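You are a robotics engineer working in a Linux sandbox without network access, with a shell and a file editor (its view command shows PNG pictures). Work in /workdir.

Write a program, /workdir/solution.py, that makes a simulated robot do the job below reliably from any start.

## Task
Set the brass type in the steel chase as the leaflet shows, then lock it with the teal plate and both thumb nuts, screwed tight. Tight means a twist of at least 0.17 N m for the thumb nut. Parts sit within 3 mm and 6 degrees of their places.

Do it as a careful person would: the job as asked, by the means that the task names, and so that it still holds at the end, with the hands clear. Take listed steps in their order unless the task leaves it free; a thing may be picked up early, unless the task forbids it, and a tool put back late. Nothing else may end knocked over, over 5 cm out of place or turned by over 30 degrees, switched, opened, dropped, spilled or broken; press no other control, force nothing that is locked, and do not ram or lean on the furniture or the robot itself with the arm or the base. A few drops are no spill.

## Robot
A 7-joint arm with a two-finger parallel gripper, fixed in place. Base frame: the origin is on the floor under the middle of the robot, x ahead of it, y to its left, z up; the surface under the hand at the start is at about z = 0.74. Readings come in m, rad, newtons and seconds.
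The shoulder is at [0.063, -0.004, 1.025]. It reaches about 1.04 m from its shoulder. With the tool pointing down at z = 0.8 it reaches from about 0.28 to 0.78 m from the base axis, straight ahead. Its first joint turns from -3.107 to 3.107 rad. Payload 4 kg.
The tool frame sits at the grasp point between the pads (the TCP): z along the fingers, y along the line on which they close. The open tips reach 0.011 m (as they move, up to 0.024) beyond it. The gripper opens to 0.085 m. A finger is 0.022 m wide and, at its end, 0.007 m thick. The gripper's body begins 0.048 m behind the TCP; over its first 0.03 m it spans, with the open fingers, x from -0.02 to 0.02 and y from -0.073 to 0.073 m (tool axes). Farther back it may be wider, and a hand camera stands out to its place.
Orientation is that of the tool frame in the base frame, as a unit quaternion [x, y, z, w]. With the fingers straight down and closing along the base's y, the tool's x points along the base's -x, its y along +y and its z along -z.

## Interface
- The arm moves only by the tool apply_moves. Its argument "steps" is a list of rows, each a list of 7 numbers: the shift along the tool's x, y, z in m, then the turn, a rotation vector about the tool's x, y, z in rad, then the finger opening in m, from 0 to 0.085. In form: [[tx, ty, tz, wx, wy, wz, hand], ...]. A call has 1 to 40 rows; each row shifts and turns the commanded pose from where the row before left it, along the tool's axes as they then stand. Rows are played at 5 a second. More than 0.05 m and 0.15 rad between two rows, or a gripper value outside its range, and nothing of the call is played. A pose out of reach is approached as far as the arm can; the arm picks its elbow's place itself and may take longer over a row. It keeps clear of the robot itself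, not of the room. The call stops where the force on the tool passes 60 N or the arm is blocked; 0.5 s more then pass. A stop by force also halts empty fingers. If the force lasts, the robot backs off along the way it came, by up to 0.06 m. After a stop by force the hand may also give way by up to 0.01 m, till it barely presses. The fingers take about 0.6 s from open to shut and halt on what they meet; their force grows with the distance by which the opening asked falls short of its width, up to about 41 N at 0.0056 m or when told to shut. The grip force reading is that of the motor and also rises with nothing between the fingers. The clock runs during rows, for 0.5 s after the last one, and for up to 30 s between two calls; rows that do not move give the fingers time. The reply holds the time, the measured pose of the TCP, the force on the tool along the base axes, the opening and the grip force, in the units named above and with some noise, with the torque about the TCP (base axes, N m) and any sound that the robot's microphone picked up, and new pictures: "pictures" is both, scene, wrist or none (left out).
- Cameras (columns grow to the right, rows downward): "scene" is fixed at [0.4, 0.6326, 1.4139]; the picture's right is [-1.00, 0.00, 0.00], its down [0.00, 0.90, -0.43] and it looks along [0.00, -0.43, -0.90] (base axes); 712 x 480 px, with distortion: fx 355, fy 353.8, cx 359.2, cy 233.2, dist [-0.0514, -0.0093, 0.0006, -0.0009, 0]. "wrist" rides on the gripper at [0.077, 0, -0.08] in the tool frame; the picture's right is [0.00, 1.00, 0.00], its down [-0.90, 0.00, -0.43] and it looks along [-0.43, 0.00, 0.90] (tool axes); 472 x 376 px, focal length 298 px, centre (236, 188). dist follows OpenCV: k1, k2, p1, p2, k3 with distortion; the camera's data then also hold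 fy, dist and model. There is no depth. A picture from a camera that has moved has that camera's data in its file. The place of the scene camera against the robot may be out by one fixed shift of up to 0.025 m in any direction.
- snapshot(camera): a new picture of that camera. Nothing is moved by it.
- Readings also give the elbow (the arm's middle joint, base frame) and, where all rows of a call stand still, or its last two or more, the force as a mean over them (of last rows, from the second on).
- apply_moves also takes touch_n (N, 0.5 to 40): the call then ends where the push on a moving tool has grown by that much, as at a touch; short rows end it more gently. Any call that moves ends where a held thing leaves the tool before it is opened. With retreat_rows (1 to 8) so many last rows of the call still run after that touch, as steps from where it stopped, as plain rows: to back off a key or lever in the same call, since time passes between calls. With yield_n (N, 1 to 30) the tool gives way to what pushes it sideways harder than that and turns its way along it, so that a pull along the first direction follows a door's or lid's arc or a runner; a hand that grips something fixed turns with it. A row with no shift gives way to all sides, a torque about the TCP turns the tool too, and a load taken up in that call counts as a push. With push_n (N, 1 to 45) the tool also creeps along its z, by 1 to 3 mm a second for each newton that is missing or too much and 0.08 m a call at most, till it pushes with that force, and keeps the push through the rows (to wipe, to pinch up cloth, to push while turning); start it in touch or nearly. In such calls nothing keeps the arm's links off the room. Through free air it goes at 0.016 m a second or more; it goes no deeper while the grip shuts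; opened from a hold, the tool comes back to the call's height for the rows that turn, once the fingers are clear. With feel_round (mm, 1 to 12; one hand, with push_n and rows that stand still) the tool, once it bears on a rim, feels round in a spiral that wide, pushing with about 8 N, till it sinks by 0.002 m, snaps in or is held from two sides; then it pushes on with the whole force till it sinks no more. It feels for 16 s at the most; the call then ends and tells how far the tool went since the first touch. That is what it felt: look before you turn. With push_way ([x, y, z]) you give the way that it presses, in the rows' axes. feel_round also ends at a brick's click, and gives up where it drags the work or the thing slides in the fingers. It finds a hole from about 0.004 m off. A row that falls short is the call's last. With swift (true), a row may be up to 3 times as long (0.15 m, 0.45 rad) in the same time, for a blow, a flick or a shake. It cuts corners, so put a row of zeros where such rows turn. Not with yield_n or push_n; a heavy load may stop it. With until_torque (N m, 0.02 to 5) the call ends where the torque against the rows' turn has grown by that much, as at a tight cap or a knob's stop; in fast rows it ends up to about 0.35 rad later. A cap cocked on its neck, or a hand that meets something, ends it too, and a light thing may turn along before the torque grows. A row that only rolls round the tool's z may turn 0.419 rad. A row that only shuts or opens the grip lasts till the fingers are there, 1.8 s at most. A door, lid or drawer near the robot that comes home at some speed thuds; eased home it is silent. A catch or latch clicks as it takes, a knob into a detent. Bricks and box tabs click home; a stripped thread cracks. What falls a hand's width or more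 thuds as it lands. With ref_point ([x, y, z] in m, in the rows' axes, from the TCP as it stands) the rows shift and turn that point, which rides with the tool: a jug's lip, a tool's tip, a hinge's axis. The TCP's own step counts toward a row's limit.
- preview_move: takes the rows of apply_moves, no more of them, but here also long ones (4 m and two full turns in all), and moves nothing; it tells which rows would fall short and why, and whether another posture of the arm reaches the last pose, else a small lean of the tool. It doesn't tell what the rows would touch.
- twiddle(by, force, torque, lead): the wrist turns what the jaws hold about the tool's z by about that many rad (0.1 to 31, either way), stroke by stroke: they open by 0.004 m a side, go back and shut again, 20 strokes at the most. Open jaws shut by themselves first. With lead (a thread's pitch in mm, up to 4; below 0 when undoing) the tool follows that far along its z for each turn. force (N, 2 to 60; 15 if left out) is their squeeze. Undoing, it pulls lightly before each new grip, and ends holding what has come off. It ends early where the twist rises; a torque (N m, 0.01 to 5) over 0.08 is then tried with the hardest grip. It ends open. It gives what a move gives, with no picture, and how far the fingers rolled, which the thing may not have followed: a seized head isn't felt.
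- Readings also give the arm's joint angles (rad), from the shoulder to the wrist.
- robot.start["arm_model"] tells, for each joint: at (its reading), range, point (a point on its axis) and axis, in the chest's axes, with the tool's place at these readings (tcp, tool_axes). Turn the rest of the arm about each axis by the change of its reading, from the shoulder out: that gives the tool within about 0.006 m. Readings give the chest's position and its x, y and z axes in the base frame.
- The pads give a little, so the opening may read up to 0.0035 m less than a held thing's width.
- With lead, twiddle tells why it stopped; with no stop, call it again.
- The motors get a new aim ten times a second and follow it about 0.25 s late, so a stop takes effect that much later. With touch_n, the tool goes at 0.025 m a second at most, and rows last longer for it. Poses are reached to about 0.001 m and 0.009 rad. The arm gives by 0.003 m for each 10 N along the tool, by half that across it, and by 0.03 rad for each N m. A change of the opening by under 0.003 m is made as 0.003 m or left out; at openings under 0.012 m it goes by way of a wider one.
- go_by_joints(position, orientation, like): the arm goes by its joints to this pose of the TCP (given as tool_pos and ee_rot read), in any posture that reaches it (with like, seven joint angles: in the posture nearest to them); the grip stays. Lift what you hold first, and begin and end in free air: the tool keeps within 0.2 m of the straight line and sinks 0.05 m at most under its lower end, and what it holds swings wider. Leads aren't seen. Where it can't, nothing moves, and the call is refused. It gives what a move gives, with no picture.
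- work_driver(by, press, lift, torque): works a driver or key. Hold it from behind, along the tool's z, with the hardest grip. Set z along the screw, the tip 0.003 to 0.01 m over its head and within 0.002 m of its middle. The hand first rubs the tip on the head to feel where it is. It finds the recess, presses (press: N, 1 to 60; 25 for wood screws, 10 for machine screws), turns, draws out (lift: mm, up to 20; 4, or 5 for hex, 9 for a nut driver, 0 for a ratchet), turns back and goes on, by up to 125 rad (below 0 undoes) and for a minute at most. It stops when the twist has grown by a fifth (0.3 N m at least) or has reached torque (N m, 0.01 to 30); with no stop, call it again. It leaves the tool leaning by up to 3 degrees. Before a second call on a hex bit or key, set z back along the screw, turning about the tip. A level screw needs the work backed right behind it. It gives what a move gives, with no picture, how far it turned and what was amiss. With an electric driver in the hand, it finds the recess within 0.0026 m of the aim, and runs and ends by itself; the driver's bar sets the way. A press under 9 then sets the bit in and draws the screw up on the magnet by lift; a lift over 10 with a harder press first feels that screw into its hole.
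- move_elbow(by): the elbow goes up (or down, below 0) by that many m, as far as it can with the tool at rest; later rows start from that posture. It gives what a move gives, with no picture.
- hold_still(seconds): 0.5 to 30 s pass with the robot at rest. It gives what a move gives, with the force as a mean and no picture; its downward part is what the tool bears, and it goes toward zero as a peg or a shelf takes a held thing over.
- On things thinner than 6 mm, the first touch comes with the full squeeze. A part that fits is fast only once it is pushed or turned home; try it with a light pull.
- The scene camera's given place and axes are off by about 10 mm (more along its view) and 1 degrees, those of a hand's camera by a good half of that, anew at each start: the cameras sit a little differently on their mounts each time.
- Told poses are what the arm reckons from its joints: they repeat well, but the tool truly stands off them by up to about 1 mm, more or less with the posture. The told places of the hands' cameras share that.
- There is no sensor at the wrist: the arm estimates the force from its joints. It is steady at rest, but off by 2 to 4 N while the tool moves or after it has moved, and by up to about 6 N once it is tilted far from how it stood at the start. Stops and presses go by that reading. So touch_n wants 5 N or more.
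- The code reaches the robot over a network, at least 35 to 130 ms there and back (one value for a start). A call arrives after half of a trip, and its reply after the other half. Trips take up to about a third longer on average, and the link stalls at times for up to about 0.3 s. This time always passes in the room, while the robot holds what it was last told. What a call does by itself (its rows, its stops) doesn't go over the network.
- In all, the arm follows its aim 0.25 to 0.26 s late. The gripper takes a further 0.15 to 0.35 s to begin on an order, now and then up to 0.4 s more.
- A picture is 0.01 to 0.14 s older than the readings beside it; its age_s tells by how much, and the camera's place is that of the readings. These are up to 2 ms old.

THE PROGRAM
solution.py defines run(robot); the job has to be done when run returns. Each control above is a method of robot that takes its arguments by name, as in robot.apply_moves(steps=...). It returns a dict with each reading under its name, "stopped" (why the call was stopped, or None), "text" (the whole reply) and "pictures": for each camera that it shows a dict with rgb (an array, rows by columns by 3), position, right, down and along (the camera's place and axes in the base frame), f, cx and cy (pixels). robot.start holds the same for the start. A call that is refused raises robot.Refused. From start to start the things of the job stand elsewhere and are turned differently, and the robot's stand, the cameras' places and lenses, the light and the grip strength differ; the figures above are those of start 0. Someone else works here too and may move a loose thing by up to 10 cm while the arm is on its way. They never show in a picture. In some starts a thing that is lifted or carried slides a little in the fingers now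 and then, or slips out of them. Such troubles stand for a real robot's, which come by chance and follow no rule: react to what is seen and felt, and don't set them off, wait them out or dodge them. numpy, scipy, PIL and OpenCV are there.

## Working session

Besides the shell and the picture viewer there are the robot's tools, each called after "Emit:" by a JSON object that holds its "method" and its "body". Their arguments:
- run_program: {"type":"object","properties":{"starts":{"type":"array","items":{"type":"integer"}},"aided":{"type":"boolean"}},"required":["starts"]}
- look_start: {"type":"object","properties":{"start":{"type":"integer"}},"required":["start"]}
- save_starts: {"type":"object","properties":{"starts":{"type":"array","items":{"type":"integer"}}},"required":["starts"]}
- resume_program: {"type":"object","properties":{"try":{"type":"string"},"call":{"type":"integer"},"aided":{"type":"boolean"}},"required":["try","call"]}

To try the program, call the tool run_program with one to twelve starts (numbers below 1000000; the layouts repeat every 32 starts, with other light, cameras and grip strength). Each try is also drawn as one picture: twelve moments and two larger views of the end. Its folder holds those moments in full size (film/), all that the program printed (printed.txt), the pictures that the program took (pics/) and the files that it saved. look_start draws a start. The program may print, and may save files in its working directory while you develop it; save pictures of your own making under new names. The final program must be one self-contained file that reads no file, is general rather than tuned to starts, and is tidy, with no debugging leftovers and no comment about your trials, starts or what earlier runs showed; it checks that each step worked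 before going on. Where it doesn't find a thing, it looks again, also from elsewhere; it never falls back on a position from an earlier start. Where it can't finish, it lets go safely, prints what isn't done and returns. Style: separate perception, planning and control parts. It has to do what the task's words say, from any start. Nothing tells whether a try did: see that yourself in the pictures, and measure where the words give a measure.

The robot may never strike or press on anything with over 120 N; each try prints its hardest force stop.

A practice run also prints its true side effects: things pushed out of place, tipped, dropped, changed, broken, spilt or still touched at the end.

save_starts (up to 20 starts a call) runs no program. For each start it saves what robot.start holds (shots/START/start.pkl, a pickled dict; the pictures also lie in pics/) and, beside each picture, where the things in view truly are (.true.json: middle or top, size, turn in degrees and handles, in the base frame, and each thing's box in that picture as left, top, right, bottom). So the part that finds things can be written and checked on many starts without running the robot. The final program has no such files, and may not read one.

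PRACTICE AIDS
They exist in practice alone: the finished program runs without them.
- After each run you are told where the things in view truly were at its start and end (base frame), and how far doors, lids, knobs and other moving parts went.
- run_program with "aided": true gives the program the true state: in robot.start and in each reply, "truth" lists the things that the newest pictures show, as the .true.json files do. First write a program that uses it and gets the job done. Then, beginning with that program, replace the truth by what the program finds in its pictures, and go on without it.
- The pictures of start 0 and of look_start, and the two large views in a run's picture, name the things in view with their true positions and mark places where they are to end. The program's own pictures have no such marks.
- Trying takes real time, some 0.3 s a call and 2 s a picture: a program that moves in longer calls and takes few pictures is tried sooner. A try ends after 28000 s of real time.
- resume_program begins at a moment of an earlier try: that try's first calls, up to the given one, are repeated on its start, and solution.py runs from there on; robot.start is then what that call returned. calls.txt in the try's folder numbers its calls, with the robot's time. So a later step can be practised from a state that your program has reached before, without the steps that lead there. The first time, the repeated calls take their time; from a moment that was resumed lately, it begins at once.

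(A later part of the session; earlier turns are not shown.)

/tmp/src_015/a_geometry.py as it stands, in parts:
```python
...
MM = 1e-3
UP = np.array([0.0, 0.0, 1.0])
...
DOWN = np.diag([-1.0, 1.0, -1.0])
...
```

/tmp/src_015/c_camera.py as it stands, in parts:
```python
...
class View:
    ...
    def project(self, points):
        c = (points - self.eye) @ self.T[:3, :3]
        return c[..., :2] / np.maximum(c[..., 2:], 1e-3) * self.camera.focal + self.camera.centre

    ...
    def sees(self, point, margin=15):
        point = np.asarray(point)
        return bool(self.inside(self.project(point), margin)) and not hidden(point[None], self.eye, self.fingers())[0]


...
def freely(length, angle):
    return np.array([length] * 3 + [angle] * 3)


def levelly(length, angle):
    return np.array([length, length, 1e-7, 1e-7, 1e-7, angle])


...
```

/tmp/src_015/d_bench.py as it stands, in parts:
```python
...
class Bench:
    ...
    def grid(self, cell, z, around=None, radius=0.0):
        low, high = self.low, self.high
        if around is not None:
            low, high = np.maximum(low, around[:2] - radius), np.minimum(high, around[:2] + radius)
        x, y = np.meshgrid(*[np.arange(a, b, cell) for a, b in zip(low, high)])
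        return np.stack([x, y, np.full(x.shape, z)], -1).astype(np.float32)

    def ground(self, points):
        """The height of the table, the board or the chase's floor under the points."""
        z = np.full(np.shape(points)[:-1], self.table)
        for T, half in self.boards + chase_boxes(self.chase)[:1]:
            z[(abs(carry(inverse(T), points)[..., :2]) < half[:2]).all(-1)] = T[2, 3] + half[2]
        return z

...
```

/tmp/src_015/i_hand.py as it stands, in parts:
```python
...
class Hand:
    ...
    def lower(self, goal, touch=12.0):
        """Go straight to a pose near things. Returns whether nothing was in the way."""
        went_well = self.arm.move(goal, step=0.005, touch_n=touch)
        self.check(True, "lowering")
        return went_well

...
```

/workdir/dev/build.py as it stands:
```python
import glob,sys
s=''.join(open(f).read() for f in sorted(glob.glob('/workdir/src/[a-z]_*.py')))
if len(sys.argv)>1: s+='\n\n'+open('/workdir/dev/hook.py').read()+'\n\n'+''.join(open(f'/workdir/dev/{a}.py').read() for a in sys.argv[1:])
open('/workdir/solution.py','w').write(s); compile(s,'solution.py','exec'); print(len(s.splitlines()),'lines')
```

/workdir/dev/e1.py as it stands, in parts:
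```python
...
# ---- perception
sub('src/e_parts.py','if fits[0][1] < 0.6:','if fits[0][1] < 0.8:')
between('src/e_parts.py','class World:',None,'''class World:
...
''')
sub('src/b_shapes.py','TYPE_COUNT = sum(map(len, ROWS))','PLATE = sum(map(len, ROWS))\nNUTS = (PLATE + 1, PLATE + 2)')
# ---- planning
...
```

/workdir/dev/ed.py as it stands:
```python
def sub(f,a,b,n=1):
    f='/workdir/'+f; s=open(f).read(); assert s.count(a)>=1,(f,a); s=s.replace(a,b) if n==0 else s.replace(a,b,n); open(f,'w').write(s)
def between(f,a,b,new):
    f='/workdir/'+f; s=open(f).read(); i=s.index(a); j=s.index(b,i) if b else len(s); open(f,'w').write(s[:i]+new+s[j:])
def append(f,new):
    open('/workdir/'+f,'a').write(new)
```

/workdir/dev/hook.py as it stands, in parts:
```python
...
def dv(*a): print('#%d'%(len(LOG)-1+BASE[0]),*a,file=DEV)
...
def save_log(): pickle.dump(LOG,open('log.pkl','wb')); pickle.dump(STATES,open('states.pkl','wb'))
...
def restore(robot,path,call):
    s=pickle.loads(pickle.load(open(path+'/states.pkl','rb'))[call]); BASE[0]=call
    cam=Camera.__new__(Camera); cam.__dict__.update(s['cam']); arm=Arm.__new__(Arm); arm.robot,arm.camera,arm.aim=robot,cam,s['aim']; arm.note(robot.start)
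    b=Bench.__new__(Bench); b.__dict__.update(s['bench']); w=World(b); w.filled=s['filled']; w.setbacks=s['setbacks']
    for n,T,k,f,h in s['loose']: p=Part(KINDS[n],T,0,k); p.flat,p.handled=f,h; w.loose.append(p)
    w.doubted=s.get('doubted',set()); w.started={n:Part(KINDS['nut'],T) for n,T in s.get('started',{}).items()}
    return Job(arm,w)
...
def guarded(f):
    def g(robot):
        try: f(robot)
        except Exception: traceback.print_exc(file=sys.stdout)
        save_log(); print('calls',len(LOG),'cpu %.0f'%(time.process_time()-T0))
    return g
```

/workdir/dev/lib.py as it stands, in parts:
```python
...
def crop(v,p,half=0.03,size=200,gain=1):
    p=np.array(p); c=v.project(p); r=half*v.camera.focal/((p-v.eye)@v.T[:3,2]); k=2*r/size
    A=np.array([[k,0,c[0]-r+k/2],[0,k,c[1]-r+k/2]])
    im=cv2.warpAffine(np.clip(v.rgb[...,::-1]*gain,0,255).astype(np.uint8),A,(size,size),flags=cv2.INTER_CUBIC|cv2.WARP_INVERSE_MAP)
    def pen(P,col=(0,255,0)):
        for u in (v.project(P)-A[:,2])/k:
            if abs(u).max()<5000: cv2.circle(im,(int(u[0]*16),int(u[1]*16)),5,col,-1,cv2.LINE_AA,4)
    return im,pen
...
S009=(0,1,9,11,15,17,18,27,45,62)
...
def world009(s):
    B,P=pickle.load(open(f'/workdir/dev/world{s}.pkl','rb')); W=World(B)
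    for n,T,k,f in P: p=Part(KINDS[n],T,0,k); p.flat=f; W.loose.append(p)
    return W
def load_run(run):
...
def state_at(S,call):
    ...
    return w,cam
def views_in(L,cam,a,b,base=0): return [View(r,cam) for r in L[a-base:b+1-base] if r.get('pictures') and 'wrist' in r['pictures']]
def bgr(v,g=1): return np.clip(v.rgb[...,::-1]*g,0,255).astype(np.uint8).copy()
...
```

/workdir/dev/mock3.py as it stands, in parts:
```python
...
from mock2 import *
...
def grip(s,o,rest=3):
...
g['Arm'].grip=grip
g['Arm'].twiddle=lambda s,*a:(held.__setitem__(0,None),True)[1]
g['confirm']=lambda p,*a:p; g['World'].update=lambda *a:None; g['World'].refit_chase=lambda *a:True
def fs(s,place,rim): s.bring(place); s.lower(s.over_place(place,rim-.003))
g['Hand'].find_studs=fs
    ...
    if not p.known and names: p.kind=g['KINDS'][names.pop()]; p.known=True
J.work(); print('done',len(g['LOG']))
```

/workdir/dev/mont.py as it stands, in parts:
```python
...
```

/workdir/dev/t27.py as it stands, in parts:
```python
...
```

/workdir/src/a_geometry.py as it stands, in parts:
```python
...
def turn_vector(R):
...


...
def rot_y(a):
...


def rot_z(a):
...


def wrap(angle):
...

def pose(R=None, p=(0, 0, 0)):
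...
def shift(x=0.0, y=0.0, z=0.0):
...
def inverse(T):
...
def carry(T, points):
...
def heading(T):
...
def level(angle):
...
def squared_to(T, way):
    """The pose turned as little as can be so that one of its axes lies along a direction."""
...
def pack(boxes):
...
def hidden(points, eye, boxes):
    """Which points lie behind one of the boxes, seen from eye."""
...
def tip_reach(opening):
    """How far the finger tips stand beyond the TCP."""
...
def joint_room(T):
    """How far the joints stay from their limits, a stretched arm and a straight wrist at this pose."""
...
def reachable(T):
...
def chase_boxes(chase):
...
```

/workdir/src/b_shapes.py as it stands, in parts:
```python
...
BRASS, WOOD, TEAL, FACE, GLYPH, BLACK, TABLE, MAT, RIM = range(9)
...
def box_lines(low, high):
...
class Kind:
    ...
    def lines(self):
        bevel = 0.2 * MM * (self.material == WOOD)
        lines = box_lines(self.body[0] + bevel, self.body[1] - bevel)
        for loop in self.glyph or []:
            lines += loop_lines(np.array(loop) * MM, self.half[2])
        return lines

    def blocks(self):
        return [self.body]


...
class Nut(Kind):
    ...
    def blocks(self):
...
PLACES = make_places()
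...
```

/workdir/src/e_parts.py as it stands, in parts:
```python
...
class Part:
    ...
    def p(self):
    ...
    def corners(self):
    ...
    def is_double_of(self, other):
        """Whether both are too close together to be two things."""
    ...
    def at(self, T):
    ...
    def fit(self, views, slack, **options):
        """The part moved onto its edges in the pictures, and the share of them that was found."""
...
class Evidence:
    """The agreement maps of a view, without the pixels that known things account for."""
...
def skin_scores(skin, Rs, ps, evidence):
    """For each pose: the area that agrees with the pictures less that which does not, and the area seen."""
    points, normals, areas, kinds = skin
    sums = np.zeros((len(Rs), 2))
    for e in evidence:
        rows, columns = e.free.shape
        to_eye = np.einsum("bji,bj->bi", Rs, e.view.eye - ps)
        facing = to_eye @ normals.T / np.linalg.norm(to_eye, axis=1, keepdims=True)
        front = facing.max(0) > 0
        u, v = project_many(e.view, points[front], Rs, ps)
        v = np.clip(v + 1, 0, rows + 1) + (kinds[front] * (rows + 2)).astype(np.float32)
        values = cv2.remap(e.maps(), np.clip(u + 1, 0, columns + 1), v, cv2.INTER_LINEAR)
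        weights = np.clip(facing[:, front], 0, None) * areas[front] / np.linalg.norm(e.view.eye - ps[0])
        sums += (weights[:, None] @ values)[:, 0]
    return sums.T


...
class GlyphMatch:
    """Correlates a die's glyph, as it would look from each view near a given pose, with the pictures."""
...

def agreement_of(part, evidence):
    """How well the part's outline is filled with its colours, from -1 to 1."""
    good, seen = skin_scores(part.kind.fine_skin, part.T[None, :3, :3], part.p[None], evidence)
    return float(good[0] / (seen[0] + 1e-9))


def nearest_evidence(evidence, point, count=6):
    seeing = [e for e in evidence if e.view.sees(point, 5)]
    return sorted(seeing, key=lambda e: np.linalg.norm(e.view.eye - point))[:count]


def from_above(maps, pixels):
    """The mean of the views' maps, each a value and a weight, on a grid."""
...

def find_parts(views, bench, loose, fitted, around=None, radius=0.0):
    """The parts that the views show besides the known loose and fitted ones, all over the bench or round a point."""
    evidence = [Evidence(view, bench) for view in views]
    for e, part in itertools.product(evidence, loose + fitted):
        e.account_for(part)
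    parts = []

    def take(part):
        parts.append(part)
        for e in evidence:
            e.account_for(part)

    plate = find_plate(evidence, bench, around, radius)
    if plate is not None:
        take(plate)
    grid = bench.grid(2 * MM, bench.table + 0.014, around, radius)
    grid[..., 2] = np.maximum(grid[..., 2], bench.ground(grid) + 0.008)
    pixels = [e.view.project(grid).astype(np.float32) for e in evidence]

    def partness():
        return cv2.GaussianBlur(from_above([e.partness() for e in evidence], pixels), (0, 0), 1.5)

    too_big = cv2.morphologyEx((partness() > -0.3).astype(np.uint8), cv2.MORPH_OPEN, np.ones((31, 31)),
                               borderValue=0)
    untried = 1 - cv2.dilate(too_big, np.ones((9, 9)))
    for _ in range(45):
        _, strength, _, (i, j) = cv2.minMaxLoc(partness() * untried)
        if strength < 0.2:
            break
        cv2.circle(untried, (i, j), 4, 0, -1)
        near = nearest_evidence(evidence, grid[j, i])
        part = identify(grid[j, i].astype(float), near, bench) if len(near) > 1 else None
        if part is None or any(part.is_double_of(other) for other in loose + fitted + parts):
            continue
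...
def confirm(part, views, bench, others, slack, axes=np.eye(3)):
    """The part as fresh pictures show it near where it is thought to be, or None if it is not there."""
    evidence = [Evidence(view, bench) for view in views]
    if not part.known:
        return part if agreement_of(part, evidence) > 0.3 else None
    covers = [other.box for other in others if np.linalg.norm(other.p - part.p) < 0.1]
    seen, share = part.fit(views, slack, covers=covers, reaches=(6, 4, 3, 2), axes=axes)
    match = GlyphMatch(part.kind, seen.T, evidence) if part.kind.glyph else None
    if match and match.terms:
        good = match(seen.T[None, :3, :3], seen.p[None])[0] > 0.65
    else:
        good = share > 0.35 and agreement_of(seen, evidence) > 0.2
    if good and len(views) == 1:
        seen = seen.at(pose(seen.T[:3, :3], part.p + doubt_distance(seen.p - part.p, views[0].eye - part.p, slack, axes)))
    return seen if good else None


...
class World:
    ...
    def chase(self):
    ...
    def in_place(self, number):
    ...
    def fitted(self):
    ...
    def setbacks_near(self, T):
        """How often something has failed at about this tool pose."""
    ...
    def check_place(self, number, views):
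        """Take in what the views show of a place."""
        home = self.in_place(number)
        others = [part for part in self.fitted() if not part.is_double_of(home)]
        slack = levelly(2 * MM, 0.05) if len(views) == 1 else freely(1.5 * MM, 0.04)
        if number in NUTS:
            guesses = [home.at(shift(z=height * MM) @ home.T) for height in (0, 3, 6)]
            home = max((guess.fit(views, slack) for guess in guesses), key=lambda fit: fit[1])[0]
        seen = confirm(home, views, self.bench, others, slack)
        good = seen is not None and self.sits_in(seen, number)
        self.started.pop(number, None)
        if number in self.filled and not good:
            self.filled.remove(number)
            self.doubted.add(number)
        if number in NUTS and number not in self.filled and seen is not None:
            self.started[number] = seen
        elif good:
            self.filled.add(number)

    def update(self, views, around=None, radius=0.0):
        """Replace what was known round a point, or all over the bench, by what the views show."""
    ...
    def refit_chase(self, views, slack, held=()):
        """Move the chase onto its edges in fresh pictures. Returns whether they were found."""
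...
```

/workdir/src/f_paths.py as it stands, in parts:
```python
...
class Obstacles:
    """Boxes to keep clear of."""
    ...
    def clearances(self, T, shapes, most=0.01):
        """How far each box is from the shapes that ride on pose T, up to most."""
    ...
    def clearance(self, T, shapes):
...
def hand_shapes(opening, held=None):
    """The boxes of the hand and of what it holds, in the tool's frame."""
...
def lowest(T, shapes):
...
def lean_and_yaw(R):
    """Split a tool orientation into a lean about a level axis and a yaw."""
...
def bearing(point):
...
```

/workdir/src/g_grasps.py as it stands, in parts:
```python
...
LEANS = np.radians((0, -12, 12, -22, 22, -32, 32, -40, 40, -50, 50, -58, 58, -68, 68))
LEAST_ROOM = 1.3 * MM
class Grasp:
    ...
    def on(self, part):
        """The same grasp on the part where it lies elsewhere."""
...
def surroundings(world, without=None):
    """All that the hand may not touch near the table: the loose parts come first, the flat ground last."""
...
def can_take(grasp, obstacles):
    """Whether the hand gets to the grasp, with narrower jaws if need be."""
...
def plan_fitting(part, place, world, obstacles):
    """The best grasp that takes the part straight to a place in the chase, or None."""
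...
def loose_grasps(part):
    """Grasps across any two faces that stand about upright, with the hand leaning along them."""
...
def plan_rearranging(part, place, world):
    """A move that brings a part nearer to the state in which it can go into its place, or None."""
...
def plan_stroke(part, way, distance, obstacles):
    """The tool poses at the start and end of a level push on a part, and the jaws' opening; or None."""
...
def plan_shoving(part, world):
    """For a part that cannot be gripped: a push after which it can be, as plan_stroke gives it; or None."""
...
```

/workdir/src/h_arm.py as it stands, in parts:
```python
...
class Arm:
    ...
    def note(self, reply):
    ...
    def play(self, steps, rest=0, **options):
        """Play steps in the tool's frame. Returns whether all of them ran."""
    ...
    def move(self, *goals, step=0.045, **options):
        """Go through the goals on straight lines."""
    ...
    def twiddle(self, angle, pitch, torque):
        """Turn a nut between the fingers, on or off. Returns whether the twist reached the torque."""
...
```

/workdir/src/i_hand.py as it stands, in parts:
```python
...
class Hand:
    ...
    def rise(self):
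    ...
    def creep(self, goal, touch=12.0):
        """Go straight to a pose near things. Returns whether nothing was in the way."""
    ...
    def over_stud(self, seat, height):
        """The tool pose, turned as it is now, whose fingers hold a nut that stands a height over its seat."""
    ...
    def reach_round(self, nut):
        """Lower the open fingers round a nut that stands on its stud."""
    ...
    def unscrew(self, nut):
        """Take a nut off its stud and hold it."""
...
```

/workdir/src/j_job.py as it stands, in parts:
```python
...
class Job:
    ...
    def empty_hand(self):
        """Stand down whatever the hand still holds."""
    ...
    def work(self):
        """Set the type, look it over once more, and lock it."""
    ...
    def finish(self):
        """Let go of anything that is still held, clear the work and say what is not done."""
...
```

```bash
cd /workdir/dev; cat > t28.py <<'E'
from lib import *
np.set_printoptions(precision=1)
ims=[]
for run,a,b in (('015_start9',855,865),('015_start9',720,735),('015_start1',742,751)):
    L,S=load_run(run); W,cam=state_at(S,a); V=views_in(L,cam,a,b)[:4]; W.refit_chase(V,levelly(MM,.01))
    for n in (0,3,6,7,9,13,14):
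        home=W.in_place(n); sv=[v for v in V if v.sees(home.p)]
        if len(sv)<2: continue
        others=[p for p in W.fitted() if not p.is_double_of(home)]; o=[]
        for slack in (freely(1.5*MM,.04),np.array([MM,.3*MM,.5*MM,.01,.01,.02])):
          for reaches in ((6,4,3,2),(3,2,2)):
            seen,share=home.fit(sv,slack,covers=[p.box for p in others],reaches=reaches,axes=W.chase[:3,:3]); E=inverse(home.T)@seen.T; ev=[Evidence(v,W.bench) for v in sv]
            o.append('%s %.0fdeg s%.2f a%.2f'%(E[:3,3]*1000,np.degrees(np.linalg.norm(turn_vector(E[:3,:3]))),share,agreement_of(seen,ev)))
        m=GlyphMatch(home.kind,seen.T,ev) if home.kind.glyph else None
        print(a,n,len(sv),' | '.join(o),'g%.2f'%m(seen.T[None,:3,:3],seen.p[None])[0] if m else '')
    ims.append(crop(V[1],W.bench.middle,.11,400,1.2)[0])
L,S=load_run('015_start9'); W,cam=state_at(S,1414); V=views_in(L,cam,1405,1431); ims.append(cv2.resize(bgr(V[-2]),(500,400)))
cv2.imwrite('/workdir/pics/a.png',np.hstack(ims))
E
python3 t28.py
```

```text
855 0 2 [0. 0. 0.] 0deg s0.00 a0.20 | [0. 0. 0.] 0deg s0.00 a0.20 | [0. 0. 0.] 0deg s0.00 a0.20 | [0. 0. 0.] 0deg s0.00 a0.20 
855 3 4 [ 0.2 -0.6  1.2] 6deg s0.66 a0.58 | [0.5 0.4 1. ] 1deg s0.72 a0.56 | [0.6 0.3 0.8] 0deg s0.67 a0.56 | [0.5 0.3 0.8] 1deg s0.70 a0.56 g0.96
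855 6 4 [0. 0. 0.] 0deg s0.00 a0.58 | [0. 0. 0.] 0deg s0.00 a0.58 | [0. 0. 0.] 0deg s0.00 a0.58 | [0. 0. 0.] 0deg s0.00 a0.58 
855 7 2 [0. 0. 0.] 0deg s0.00 a0.19 | [0. 0. 0.] 0deg s0.00 a0.19 | [0. 0. 0.] 0deg s0.00 a0.19 | [0. 0. 0.] 0deg s0.00 a0.19 
855 9 3 [0.3 0.8 0.7] 2deg s0.86 a0.54 | [0.2 0.8 0.7] 2deg s0.86 a0.54 | [0.2 0.6 0.5] 1deg s0.80 a0.55 | [0.2 0.5 0.5] 1deg s0.80 a0.55 g0.96
855 13 4 [0. 0. 0.] 0deg s0.00 a0.56 | [0. 0. 0.] 0deg s0.00 a0.56 | [0. 0. 0.] 0deg s0.00 a0.56 | [0. 0. 0.] 0deg s0.00 a0.56 
855 14 2 [0.  0.  0.7] 2deg s0.85 a0.57 | [ 0.  -0.   0.7] 2deg s0.87 a0.57 | [-0.1  0.1  0.6] 1deg s0.85 a0.56 | [-0.1  0.1  0.6] 1deg s0.84 a0.56 g0.97
720 0 4 [0. 0. 0.] 0deg s0.00 a0.43 | [0. 0. 0.] 0deg s0.00 a0.43 | [0. 0. 0.] 0deg s0.00 a0.43 | [0. 0. 0.] 0deg s0.00 a0.43 
720 3 4 [0.5 0.4 0.5] 1deg s0.77 a0.38 | [0.6 0.2 0.5] 1deg s0.77 a0.38 | [0.4 0.3 0.5] 0deg s0.78 a0.38 | [0.5 0.3 0.4] 0deg s0.76 a0.38 g0.98
720 7 4 [0. 0. 0.] 0deg s0.00 a0.47 | [0. 0. 0.] 0deg s0.00 a0.47 | [0. 0. 0.] 0deg s0.00 a0.47 | [0. 0. 0.] 0deg s0.00 a0.47 
720 9 4 [0.3 0.1 0.3] 1deg s0.77 a0.55 | [0.3 0.1 0.3] 1deg s0.76 a0.55 | [0.3 0.1 0.2] 1deg s0.75 a0.55 | [0.3 0.2 0.2] 1deg s0.77 a0.55 g0.98
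720 14 4 [0.4 0.2 0.5] 2deg s0.86 a0.55 | [0.4 0.2 0.5] 2deg s0.86 a0.55 | [0.4 0.  0.3] 1deg s0.86 a0.56 | [0.4 0.  0.3] 1deg s0.86 a0.56 g0.99
742 0 3 [0. 0. 0.] 0deg s0.00 a0.13 | [0. 0. 0.] 0deg s0.00 a0.13 | [0. 0. 0.] 0deg s0.00 a0.13 | [0. 0. 0.] 0deg s0.00 a0.13 
742 3 4 [ 0.5 -0.1  1. ] 2deg s0.60 a0.58 | [ 0.6 -0.1  1. ] 2deg s0.60 a0.58 | [ 0.8 -0.1  0.7] 1deg s0.59 a0.58 | [ 0.5 -0.1  0.8] 1deg s0.58 a0.58 g0.92
742 6 4 [0. 0. 0.] 0deg s0.00 a0.66 | [0. 0. 0.] 0deg s0.00 a0.66 | [0. 0. 0.] 0deg s0.00 a0.66 | [0. 0. 0.] 0deg s0.00 a0.66 
742 7 4 [0. 0. 0.] 0deg s0.00 a0.26 | [0. 0. 0.] 0deg s0.00 a0.26 | [0. 0. 0.] 0deg s0.00 a0.26 | [0. 0. 0.] 0deg s0.00 a0.26 
742 9 4 [1.1 0.3 1.4] 3deg s0.61 a0.57 | [ 0.7 -0.2  1. ] 1deg s0.61 a0.59 | [ 0.8 -0.2  0.7] 0deg s0.59 a0.59 | [ 0.7 -0.2  0.7] 0deg s0.58 a0.59 g0.92
742 13 4 [0. 0. 0.] 0deg s0.00 a0.71 | [0. 0. 0.] 0deg s0.00 a0.71 | [0. 0. 0.] 0deg s0.00 a0.71 | [0. 0. 0.] 0deg s0.00 a0.71 
742 14 4 [ 0.9 -0.2  1.2] 1deg s0.73 a0.57 | [ 0.9 -0.2  1.2] 1deg s0.73 a0.57 | [ 0.9 -0.3  1.1] 1deg s0.71 a0.57 | [ 1.  -0.3  1.1] 0deg s0.71 a0.57 g0.96
```

View /workdir/pics/a.png

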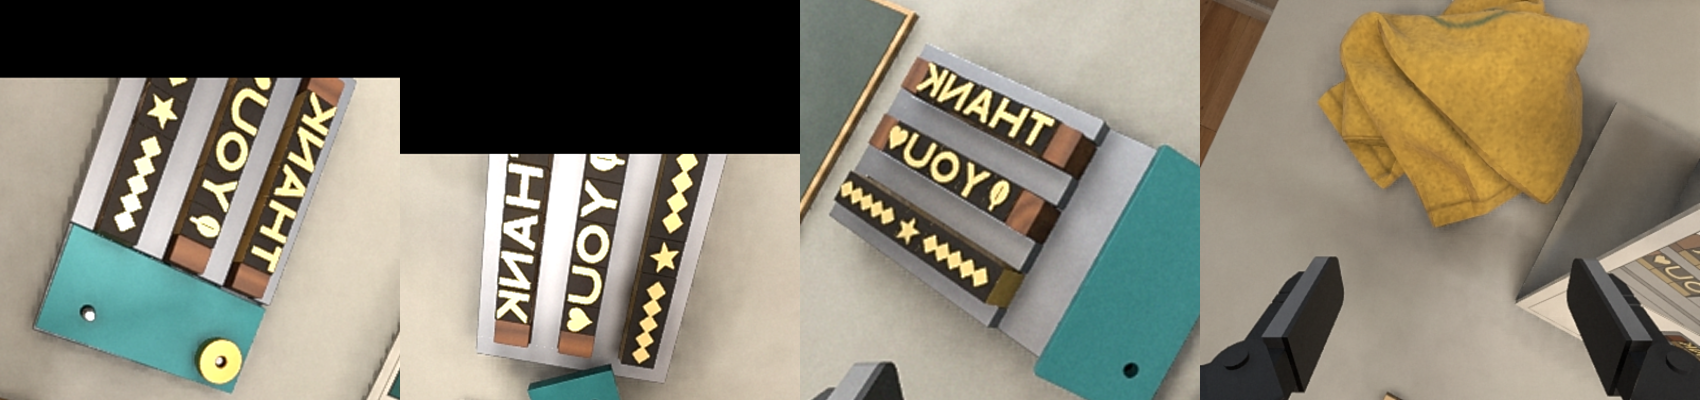

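```bash
cd /workdir/dev; python3 - <<'E'
from ed import *
sub('src/b_shapes.py','''        bevel = 0.2 * MM * (self.material == WOOD)
        lines = box_lines(self.body[0] + bevel, self.body[1] - bevel)
''','''        lines = box_lines(*self.blocks()[0])
''')
sub('src/b_shapes.py','''        return [self.body]
''','''        bevel = 0.2 * MM * (self.material == WOOD)
        return [(self.body[0] + bevel, self.body[1] - bevel)]
''')
between('src/e_parts.py','def agreement_of','def nearest_evidence','''def agreement_of(part, evidence, covers=()):
    """How well the part's outline, where no cover hides it, is filled with its colours: from -1 to 1."""
    skin, sums = part.kind.fine_skin, np.zeros((2, 1))
    for e in evidence:
        clear = ~hidden(carry(part.T, skin[0]), e.view.eye, covers)
        sums += skin_scores([column[clear] for column in skin], part.T[None, :3, :3], part.p[None], [e])
    return float(sums[0, 0] / (sums[1, 0] + 1e-9))


''')
sub('src/e_parts.py','''        front = facing.max(0) > 0
''','''        front = facing.max(0, initial=0) > 0
        if not front.any():
            continue
''')
sub('src/e_parts.py','''    covers = [other.box for other in others if np.linalg.norm(other.p - part.p) < 0.1]
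''','''    covers = [other.box for other in others if np.linalg.norm(other.p - part.p) < 0.1] + chase_boxes(bench.chase)[1:]
''')
sub('src/e_parts.py','agreement_of(seen, evidence) > 0.2','agreement_of(seen, evidence, covers) > 0.2')
sub('src/e_parts.py','''        slack = levelly(2 * MM, 0.05) if len(views) == 1 else freely(1.5 * MM, 0.04)
''','''        slack = levelly(2 * MM, 0.05) if len(views) == 1 else freely(MM, 0.015)
''')
between('src/e_parts.py','    grid = bench.grid(2 * MM, bench.table + 0.014','    for _ in range(45)','''    grid = bench.grid(2 * MM, bench.table + 0.014, around, radius + 0.08)
    grid[..., 2] = np.maximum(grid[..., 2], bench.ground(grid) + 0.008)
    pixels = [e.view.project(grid).astype(np.float32) for e in evidence]

    def partness():
        return cv2.GaussianBlur(from_above([e.partness() for e in evidence], pixels), (0, 0), 1.5)

    untried = 1 - too_big(partness())
    if around is not None:
        untried[np.linalg.norm(grid[..., :2] - around[:2], axis=-1) > radius] = 0
''')
sub('src/e_parts.py','def find_parts(','''def too_big(partness):
    """Where a map from above shows patches that have the parts' colours but are far larger than they."""
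    def cores(mask, width):
        return cv2.morphologyEx(mask.astype(np.uint8), cv2.MORPH_OPEN, np.ones((width, width)), borderValue=0)

    _, patches = cv2.connectedComponents((partness > 0.1).astype(np.uint8))
    large = np.isin(patches, patches[cores(partness > 0.1, 25) > 0])
    return cv2.dilate(cores(partness > -0.3, 31) | large, np.ones((9, 9)))


def find_parts(''')
E
python3 t27.py; cat > t29.py <<'E'
from lib import *
def pd(p): return '%s%s@%s t%.0f%s'%(p.kind.name,'' if p.known else '?',(p.p*1000).round().astype(int),np.degrees(p.tilt),'f' if p.flat else '')
L,S=load_run('015_start9'); ks=sorted(S)
for a,b in zip(ks,ks[1:]):
    if 1340<a<1440:
        W,cam=state_at(S,a); V=views_in(L,cam,a+1,b); W.started={}
        if len(V)>12: W.update(V); print(a,len(V),'sweep',[pd(p) for p in W.loose])
W,cam=state_at(S,1414); V=views_in(L,cam,1405,1414)[-4:]; W.update(V,np.array([.872,.352,.74]),.03); print([pd(p) for p in W.loose])
V=views_in(L,cam,1415,1431)[-4:]; W.update(V,np.array([.872,.352,.74]),.13); print([pd(p) for p in W.loose])
E
python3 t29.py; cat t6.py
```

```text
015_start9 855 4 lost set() won {17} {18: array([ 0.2, -0.5,  0.5])} [] [-0.2  0.7  0. ] 0.9s
015_start9 848 4 lost set() won set() {18: array([0. , 0. , 0.2])} [] [0.6 0.3 0. ] 0.3s
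015_start9 924 4 lost set() won set() {} [] [0.2 1.1 0. ] 0.2s
015_start9 720 4 lost set() won set() {} ['plate@[588 121 758] t7'] [ 0.2  0.9 -0. ] 0.7s
015_start1 742 4 lost set() won set() {} ['plate@[660 -33 759] t36'] [0.4 1.  0. ] 1.4s
[]
[]
from lib import *
for s in eval(sys.argv[1]):
    V,Sv,B,tr=bench009(s); t=time.time(); parts=find_parts(Sv+[v for v in V if v.tag=='chase'][1:6],B); t=time.time()-t
    out,left=compare(parts,tr); print(s,'%.0fs'%t,len(parts),[p.kind.name+'%d'%np.degrees(p.tilt)+'f'*p.flat for p in left],*out,sep=' | ')
    pickle.dump([(p.kind.name,p.T,p.known) for p in parts],open(f'parts{s}.pkl','wb'))
    mont([show_part(p,min((v for v in Sv if v.sees(p.p,5)),key=lambda v:np.linalg.norm(v.eye-p.p))) for p in parts],8,f'/workdir/pics/p{s}.png',labels=[p.kind.name+('' if p.known else '?')+' %d'%np.degrees(p.tilt) for p in parts])
```

```bash
cd /workdir/dev; python3 t6.py "(0,11,17,27,62)" | cut -c1-400; cat > t30.py <<'E'
from lib import *
np.set_printoptions(precision=0)
def rep(tag,p,W):
    t=time.time(); place=PLACES[17][1]
    g=plan_fitting(p,place,W,surroundings(W,p)); m=None if g else plan_rearranging(p,place,W); t1=time.time()-t; s=None if (g or m) else plan_shoving(p,W)
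    print(tag,p.p*1000,'tilt %.0f yaw %.0f'%(np.degrees(p.tilt),np.degrees(wrap(heading(p.T)-bearing(p.p)))),'fit' if g else 'move' if m else 'NONE' if s is None else ('shove',s[0][:3,3]*1000,(s[1]-s[0])[:3,3]*1000,'lean %.0f'%np.degrees(np.arccos(-s[0][2,2]))),'%.1f %.1fs'%(t1,time.time()-t-t1))
L,S=load_run('015_start1')
for a,b in ((743,751),(765,775)):
    W,cam=state_at(S,a); W.update(views_in(L,cam,a,b),np.array([.661,-.03,.74]),.05); p=next(p for p in W.loose if p.kind.name=='plate'); rep(a,p,W)
print(W.chase[:3,3]*1000,np.degrees(heading(W.chase)))
for s in S009:
    W=world009(s); W.loose=[q for q in W.loose if q.kind.name in('nut','plate')]; W.filled=set(range(17)); p=next(p for p in W.loose if p.kind.name=='plate'); rep(s,p,W)
for r,b,yaw in itertools.product((.78,.84),(-.4,.45),(0,.4,.8)):
    p.T=pose(rot_z(b+yaw),(.06+r*np.cos(b),r*np.sin(b),0)); p.T[2,3]=W.bench.ground(p.p[None])[0]+.0049; p.flat=True; rep('far',p,W)
E
python3 t30.py
```

```text
743 [ 681. -209.  750.] tilt 0 yaw -69 fit 0.0 0.0s
765 [661. -29. 761.] tilt 41 yaw -87 ('shove', array([661.,  11., 777.]), array([ -0., -20.,   0.]), 'lean 0') 0.2 0.3s
[662. 154. 751.] -90.13839330186121
0 [ 757. -203.  748.] tilt 3 yaw -47 move 0.1 0.0s
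1 [ 681. -209.  751.] tilt 0 yaw -70 fit 0.0 0.0s
9 [ 783. -365.  744.] tilt 0 yaw 71 move 0.1 0.0s
11 [ 494. -335.  750.] tilt 0 yaw -22 fit 0.0 0.0s
15 [ 756. -263.  748.] tilt 3 yaw -77 move 0.1 0.0s
17 [ 582. -309.  751.] tilt 0 yaw -57 fit 0.0 0.0s
18 [ 545. -357.  751.] tilt 0 yaw -48 fit 0.0 0.0s
27 [ 486. -175.  750.] tilt 0 yaw 126 fit 0.0 0.0s
45 [ 478. -322.  749.] tilt 4 yaw 88 move 0.1 0.0s
62 [ 506. -327.  750.] tilt 0 yaw 61 fit 0.0 0.0s
far [ 778. -304.  744.] tilt 0 yaw 0 NONE 0.1 0.1s
far [ 778. -304.  744.] tilt 0 yaw 23 NONE 0.1 0.1s
far [ 778. -304.  744.] tilt 0 yaw 46 move 0.1 0.0s
far [762. 339. 744.] tilt 0 yaw 0 NONE 0.1 0.1s
far [762. 339. 744.] tilt 0 yaw 23 NONE 0.1 0.1s
far [762. 339. 744.] tilt 0 yaw 46 move 0.1 0.0s
far [ 834. -327.  744.] tilt 0 yaw 0 NONE 0.1 0.1s
far [ 834. -327.  744.] tilt 0 yaw 23 NONE 0.1 0.1s
far [ 834. -327.  744.] tilt 0 yaw 46 move 0.1 0.0s
far [816. 365. 744.] tilt 0 yaw 0 NONE 0.1 0.1s
far [816. 365. 744.] tilt 0 yaw 23 NONE 0.1 0.1s
far [816. 365. 744.] tilt 0 yaw 46 move 0.1 0.0sTraceback (most recent call last):
  File "/workdir/dev/t6.py", line 3, in <module>
    V,Sv,B,tr=bench009(s); t=time.time(); parts=find_parts(Sv+[v for v in V if v.tag=='chase'][1:6],B); t=time.time()-t
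                                                ~~~~~~~~~~^^^^^^^^^^^^^^^^^^^^^^^^^^^^^^^^^^^^^^^^^^^^
TypeError: find_parts() missing 2 required positional arguments: 'loose' and 'fitted'
```

```bash
cd /workdir/dev; sed -i 's/\[1:6\],B)/[1:6],B,[],[])/' t6.py; python3 t6.py "(0,11,17,27,62)" | cut -c1-400; cat > t31.py <<'E'
from lib import *
W=world009(62); W.loose=[q for q in W.loose if q.kind.name in('nut','plate')]; W.filled=set(range(17)); p=next(p for p in W.loose if p.kind.name=='plate')
r,b=.78,-.4; p.T=pose(rot_z(b),(.06+r*np.cos(b),r*np.sin(b),0)); p.T[2,3]=W.bench.ground(p.p[None])[0]+.0049
ob=surroundings(W,p); way=-level(b); print([(T[:3,3],h) for T,h in W.bench.boards],W.bench.leaflet)
for d in (.015,.03,.05,.08,.12):
    e=p.at(pose(p=d*way)@p.T); print(d,ob.clearances(e.T,pack([(np.eye(4),p.kind.half)])).min(),plan_stroke(p,way,d,ob) is not None,max(joint_room(g.goal) for g in loose_grasps(e)))
E
python3 t31.py
```

```text
0 | 10s | 20 | ['plate2', 'border0f', 'nut27', 'nut20'] | T->K? d[-0.5  0.5 -1.7] yaw 91 tilt 170/90 | U->K? d[-0.  -0.2  1.6] yaw 7 tilt 180/90
11 | 11s | 20 | ['plate0f', 'nut19', 'nut0f', 'border0f'] | heart->heart d[-1.8  0.7 -1.2] yaw 2 tilt 0/0 | star->K? d[-0.2  2.6  0.3] yaw 92 tilt 90/90
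17 | 8s | 20 | ['plate0f', 'nut0f', 'nut0f', 'border0f'] | star->K? d[0.4 1.1 1.7] yaw 1 tilt 180/90
27 | 9s | 20 | ['plate0f', 'border0f', 'nut0f', 'nut34'] | spacer->spacer d[-0.3  0.7 -0.7] yaw 0 tilt 0/90
62 | 9s | 20 | ['plate0f', 'border8', 'nut27', 'nut0f']
[(array([ 0.602, -0.296,  0.742]), array([0.118, 0.103, 0.003])), (array([0.601, 0.223, 0.742]), array([0.088, 0.113, 0.003]))] [(array([[ 0.021,  0.498, -0.867,  0.853],
       [-1.   ,  0.01 , -0.018,  0.054],
       [ 0.   ,  0.867,  0.498,  0.88 ],
       [ 0.   ,  0.   ,  0.   ,  1.   ]]), array([0.227, 0.165, 0.006]))]
0.015 -0.009800000016998682 False -1.0
0.03 -0.009800000016998682 False -1.0
0.05 -0.005999999999984579 False -0.04931234953976649
0.08 -0.005999999999984579 False 0.3632895941587009
0.12 -0.005999999999984579 False 0.6620624655421121
```

```bash
cd /workdir/dev; python3 - <<'E'
from ed import *
between('src/g_grasps.py','def plan_stroke','def plan_clearing','''def plan_stroke(part, way, aside, distance, obstacles):
    """The tool poses at the start and end of a level push on a part, and the jaws' opening; or None."""
    opening = 0.03 if max(part.kind.size) > 0.05 and not aside else 0.004
    shapes, thing = hand_shapes(opening), Obstacles([part.box])
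    heights = np.arange(part.corners[:, 2].min() + 2.5 * MM, part.corners[:, 2].max() - 3 * MM, 2 * MM)
    for height, lean, side in itertools.product(heights, LEANS[:9], (0, np.pi)):
        T = pose(rot_z(np.arctan2(way[1], way[0]) + side) @ rot_y(lean) @ DOWN, part.p + aside * np.cross(UP, way))
        T[:2, 3] -= tip_reach(opening) * T[:2, 2]
        T[2, 3] += height - lowest(T, shapes)
        if not reachable(T):
            continue
        starts = (pose(p=-back * way) @ T for back in np.arange(0.01, 0.12, 3 * MM))
        start = next((S for S in starts
                      if all(thing.clearance(shift(z=rise) @ S, shapes) > 4 * MM for rise in (0, 0.012, 0.024))), None)
        if start is None:
            continue
        path = [shift(z=rise) @ start for rise in (0.045, 0.02)]
        path += [pose(p=along * way) @ start for along in np.linspace(0, distance + 5 * MM, 12)]
        if all(reachable(T) and obstacles.clearance(T, shapes) > LEAST_ROOM for T in path):
            return start, path[-1], opening
    return None


def pushed(part, way, aside, distance):
    """The motion that a level push gives a part; a push aside from its middle turns it."""
    if not aside:
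        return pose(p=distance * way)
    beyond = (0.3 * max(part.kind.size)) ** 2 / aside
    pivot, R = part.p - beyond * np.cross(UP, way), rot_z(-np.arctan(distance / (aside + beyond)))
    return pose(R, pivot - R @ pivot)


def plan_shoving(part, world):
    """For a part that cannot be gripped: a push after which it can be, as plan_stroke gives it; or None."""
    obstacles, body = surroundings(world, part), pack([(np.eye(4), part.kind.half)])
    allowed = np.minimum(obstacles.clearances(part.T, body), 0) - 1.5 * MM
    rest = part.at(squared_to(part.T, UP))
    if part.kind.name == "plate":
        rest.T[:3, :3] = rot_z(heading(part.T @ pose(rot_z(np.pi / 2))) - np.pi / 2)
    grasps = sorted(loose_grasps(rest), key=lambda grasp: grasp.cost)
    grasps = list({grasp.tool[:3, :3].round(2).tobytes(): grasp for grasp in reversed(grasps)}.values())
    ways = [sign * side for T in (rest.T, world.chase) for side in T[:3, :3].T if abs(side[2]) < 0.5 for sign in (1, -1)]
    for distance, share, way in itertools.product((0.015, 0.03, 0.05, 0.08, 0.12), (0, 0.6, -0.6), ways):
        aside = share * abs(np.cross(UP, way) @ rest.T[:3, :3]) @ part.kind.half
        path = [pushed(part, way, aside, along) @ part.T for along in np.arange(4 * MM, distance, 4 * MM)]
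        end = rest.at(pushed(part, way, aside, distance) @ rest.T)
        end.T[2, 3] += world.bench.ground(end.corners).max() - end.corners[:, 2].min()
        if (0 < abs(aside) < 0.012 or end.corners[:, 0].min() < world.bench.low[0] + 0.03
                or obstacles.clearance(end.T, body) < -MM
                or any((obstacles.clearances(T, body) < allowed).any() for T in path)
                or not any(joint_room(end.T @ grasp.tool) > 0.2 and can_take(grasp.on(end), obstacles) for grasp in grasps)):
            continue
        stroke = plan_stroke(part, way, aside, distance, obstacles)
        if stroke is not None and world.setbacks_near(stroke[0]) < 2:
            return stroke
    return None


''')
E
sed -i 's/^for r,b,yaw in/W.loose=[p]\nfor r,b,yaw in/; s/^for s in S009:/for s in (62,):/' t30.py; python3 t30.py
```

```text
743 [ 681. -209.  750.] tilt 0 yaw -69 fit 0.0 0.0s
765 [661. -29. 761.] tilt 41 yaw -87 ('shove', array([661.,  11., 777.]), array([ -0., -20.,   0.]), 'lean 0') 0.3 0.3s
[662. 154. 751.] -90.13839330186121
62 [ 506. -327.  750.] tilt 0 yaw 61 fit 0.0 0.0s
far [ 778. -304.  744.] tilt 0 yaw 0 ('shove', array([ 799., -350.,  768.]), array([-32.,  14.,   0.]), 'lean 22') 0.1 0.1s
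far [ 778. -304.  744.] tilt 0 yaw 23 ('shove', array([ 816., -304.,  768.]), array([-20.,   0.,   0.]), 'lean 22') 0.1 0.1s
far [ 778. -304.  744.] tilt 0 yaw 46 move 0.1 0.0s
far [762. 339. 744.] tilt 0 yaw 0 NONE 0.1 0.5s
far [762. 339. 744.] tilt 0 yaw 23 ('shove', array([726., 406., 768.]), array([  0., -20.,  -0.]), 'lean 32') 0.1 0.1s
far [762. 339. 744.] tilt 0 yaw 46 move 0.1 0.0s
far [ 834. -327.  744.] tilt 0 yaw 0 ('shove', array([ 851., -372.,  768.]), array([-51.,  21.,   0.]), 'lean 32') 0.1 0.1s
far [ 834. -327.  744.] tilt 0 yaw 23 ('shove', array([ 867., -292.,  768.]), array([-35.,   0.,   0.]), 'lean 32') 0.1 0.1s
far [ 834. -327.  744.] tilt 0 yaw 46 move 0.1 0.0s
far [816. 365. 744.] tilt 0 yaw 0 ('shove', array([831., 411., 768.]), array([-50., -24.,   0.]), 'lean 32') 0.1 0.1s
far [816. 365. 744.] tilt 0 yaw 23 ('shove', array([812., 413., 768.]), array([-23., -26.,   0.]), 'lean 32') 0.1 0.2s
far [816. 365. 744.] tilt 0 yaw 46 move 0.2 0.0s
```

```bash
cd /workdir/dev; python3 - <<'E'
from ed import *
sub('dev/mock3.py',"g['Arm'].twiddle=","g['World'].check_place=lambda w,n,v:w.filled.add(n)\ng['Arm'].twiddle=")
sub('dev/mock3.py',"g['World'].update=lambda *a:None;","""g['World'].update=lambda w,v,p=None,r=0:[(w.started.__setitem__(n,w.in_place(n)) if n>17 else w.filled.add(n)) for n in (17,18,19) if p is not None and np.allclose(p,w.in_place(n).p)];""")
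sub('dev/mock3.py',"s.lower(","s.creep(")
sub('dev/mock3.py',"J.work();","J.work(); J.finish();")
E
cat > x_nut.py <<'E'
def probe(job,n,torque):
    hand,arm,w=job.hand,job.arm,job.world
    hand.reach_round(w.in_place(n)); arm.move(hand.over_stud(w.in_place(n).p,0)); arm.grip(0.0,5)
    def tz(): 
        arm.note(arm.robot.hold_still(seconds=.6)); return arm.reply['wrist_torque'][2]
    y0=lean_and_yaw(arm.T[:3,:3])[1]; out=[tz()]
    for k in range(torque):
        arm.play([(0,0,0,0,0,.012)],rest=2); snd=arm.reply.get('sound'); t=tz(); out.append('%.3f:%.2f%s'%(wrap(lean_and_yaw(arm.T[:3,:3])[1]-y0),t,snd or ''))
    dv('probe',n,*out); arm.grip(NUT_OPENING); hand.rise()
def x(robot):
    job=restore(robot,'/workdir/runs/015_start0',644); hand,arm,w=job.hand,job.arm,job.world
    job.work(); job.finish(); save_log()
    probe(job,18,12)
    nut=w.in_place(19); w.filled.discard(19); hand.unscrew(nut); dv('unscrewed',arm.T[:3,3]*1000); job.empty_hand(); job.work(); save_log()
    hand.reach_round(w.in_place(18))
    for t in (.35,.5,.7,1.0,1.5):
        r=arm.twiddle(2.0,1.0,t); dv('strip',t,r,arm.reply.get('sound'),arm.reply['text'][-200:])
    hand.rise()
run=guarded(x)
E
python3 build.py x_job; python3 mock3.py 009_start0 2>&1 | tail -8; python3 build.py x_nut; grep -n "^#64[0-9].*place" ../runs/015_start0/dev.txt
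```

```text
2601 lines
20 69
The type is set and locked.
done 695
2619 lines
225:#644 == place 17 plate cpu 41
```

Emit:
{"method": "resume_program", "body": {"try": "015_start0", "call": 644, "aided": true}}

```text
start 0: the program ran to its end; ended at 2734 s after 328 calls; force stops 0; side effects: none; picture: runs/016_start0/film.png
truly, at the start (base frame, m): spacer block middle [0.61, -0.138, 0.756], turned 127.0 degrees; letter k die middle [0.731, 0.323, 0.752], turned -156.0 degrees; letter n die middle [0.676, 0.302, 0.758], turned -81.0 degrees; letter a die middle [0.544, 0.407, 0.758], turned -93.0 degrees; letter h die middle [0.566, 0.257, 0.758], turned -95.0 degrees; letter t die middle [0.565, 0.187, 0.748], turned -78.0 degrees; spacer block middle [0.566, -0.064, 0.75], turned -147.0 degrees; spacer block middle [0.526, -0.038, 0.75], turned 3.0 degrees; heart die middle [0.66, 0.351, 0.758], turned -96.0 degrees; letter u die middle [0.486, 0.368, 0.75], turned 92.0 degrees; letter o die middle [0.567, 0.466, 0.752], turned -22.0 degrees; letter y die middle [0.602, 0.295, 0.758], turned -83.0 degrees; leaf die middle [0.61, 0.468, 0.752], turned 34.0 degrees; spacer block middle [0.619, -0.078, 0.756], turned -52.0 degrees; border die middle [0.535, -0.169, 0.758], turned -94.0 degrees; star die middle [0.626, 0.198, 0.755], turned -50.0 degrees
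truly, at the end (base frame, m): spacer block middle [0.612, 0.036, 0.762], turned -90.0 degrees; letter k die middle [0.65, 0.129, 0.764], turned -90.0 degrees; letter n die middle [0.65, 0.11, 0.764], turned 90.0 degrees; letter a die middle [0.649, 0.09, 0.764], turned -90.0 degrees; letter h die middle [0.65, 0.07, 0.764], turned 90.0 degrees; letter t die middle [0.649, 0.052, 0.764], turned -90.0 degrees; spacer block middle [0.65, 0.037, 0.762], turned -90.0 degrees; spacer block middle [0.65, 0.146, 0.762], turned 90.0 degrees; heart die middle [0.612, 0.131, 0.764], turned -90.0 degrees; letter u die middle [0.612, 0.112, 0.764], turned -90.0 degrees; letter o die middle [0.612, 0.091, 0.764], turned 90.0 degrees; letter y die middle [0.612, 0.071, 0.764], turned -90.0 degrees; leaf die middle [0.612, 0.052, 0.764], turned -90.0 degrees; spacer block middle [0.612, 0.146, 0.762], turned 90.0 degrees; border die middle [0.574, 0.056, 0.764], turned 90.0 degrees; star die middle [0.574, 0.091, 0.764], turned -90.0 degrees
The type is set and locked.
calls 329 cpu 16
```

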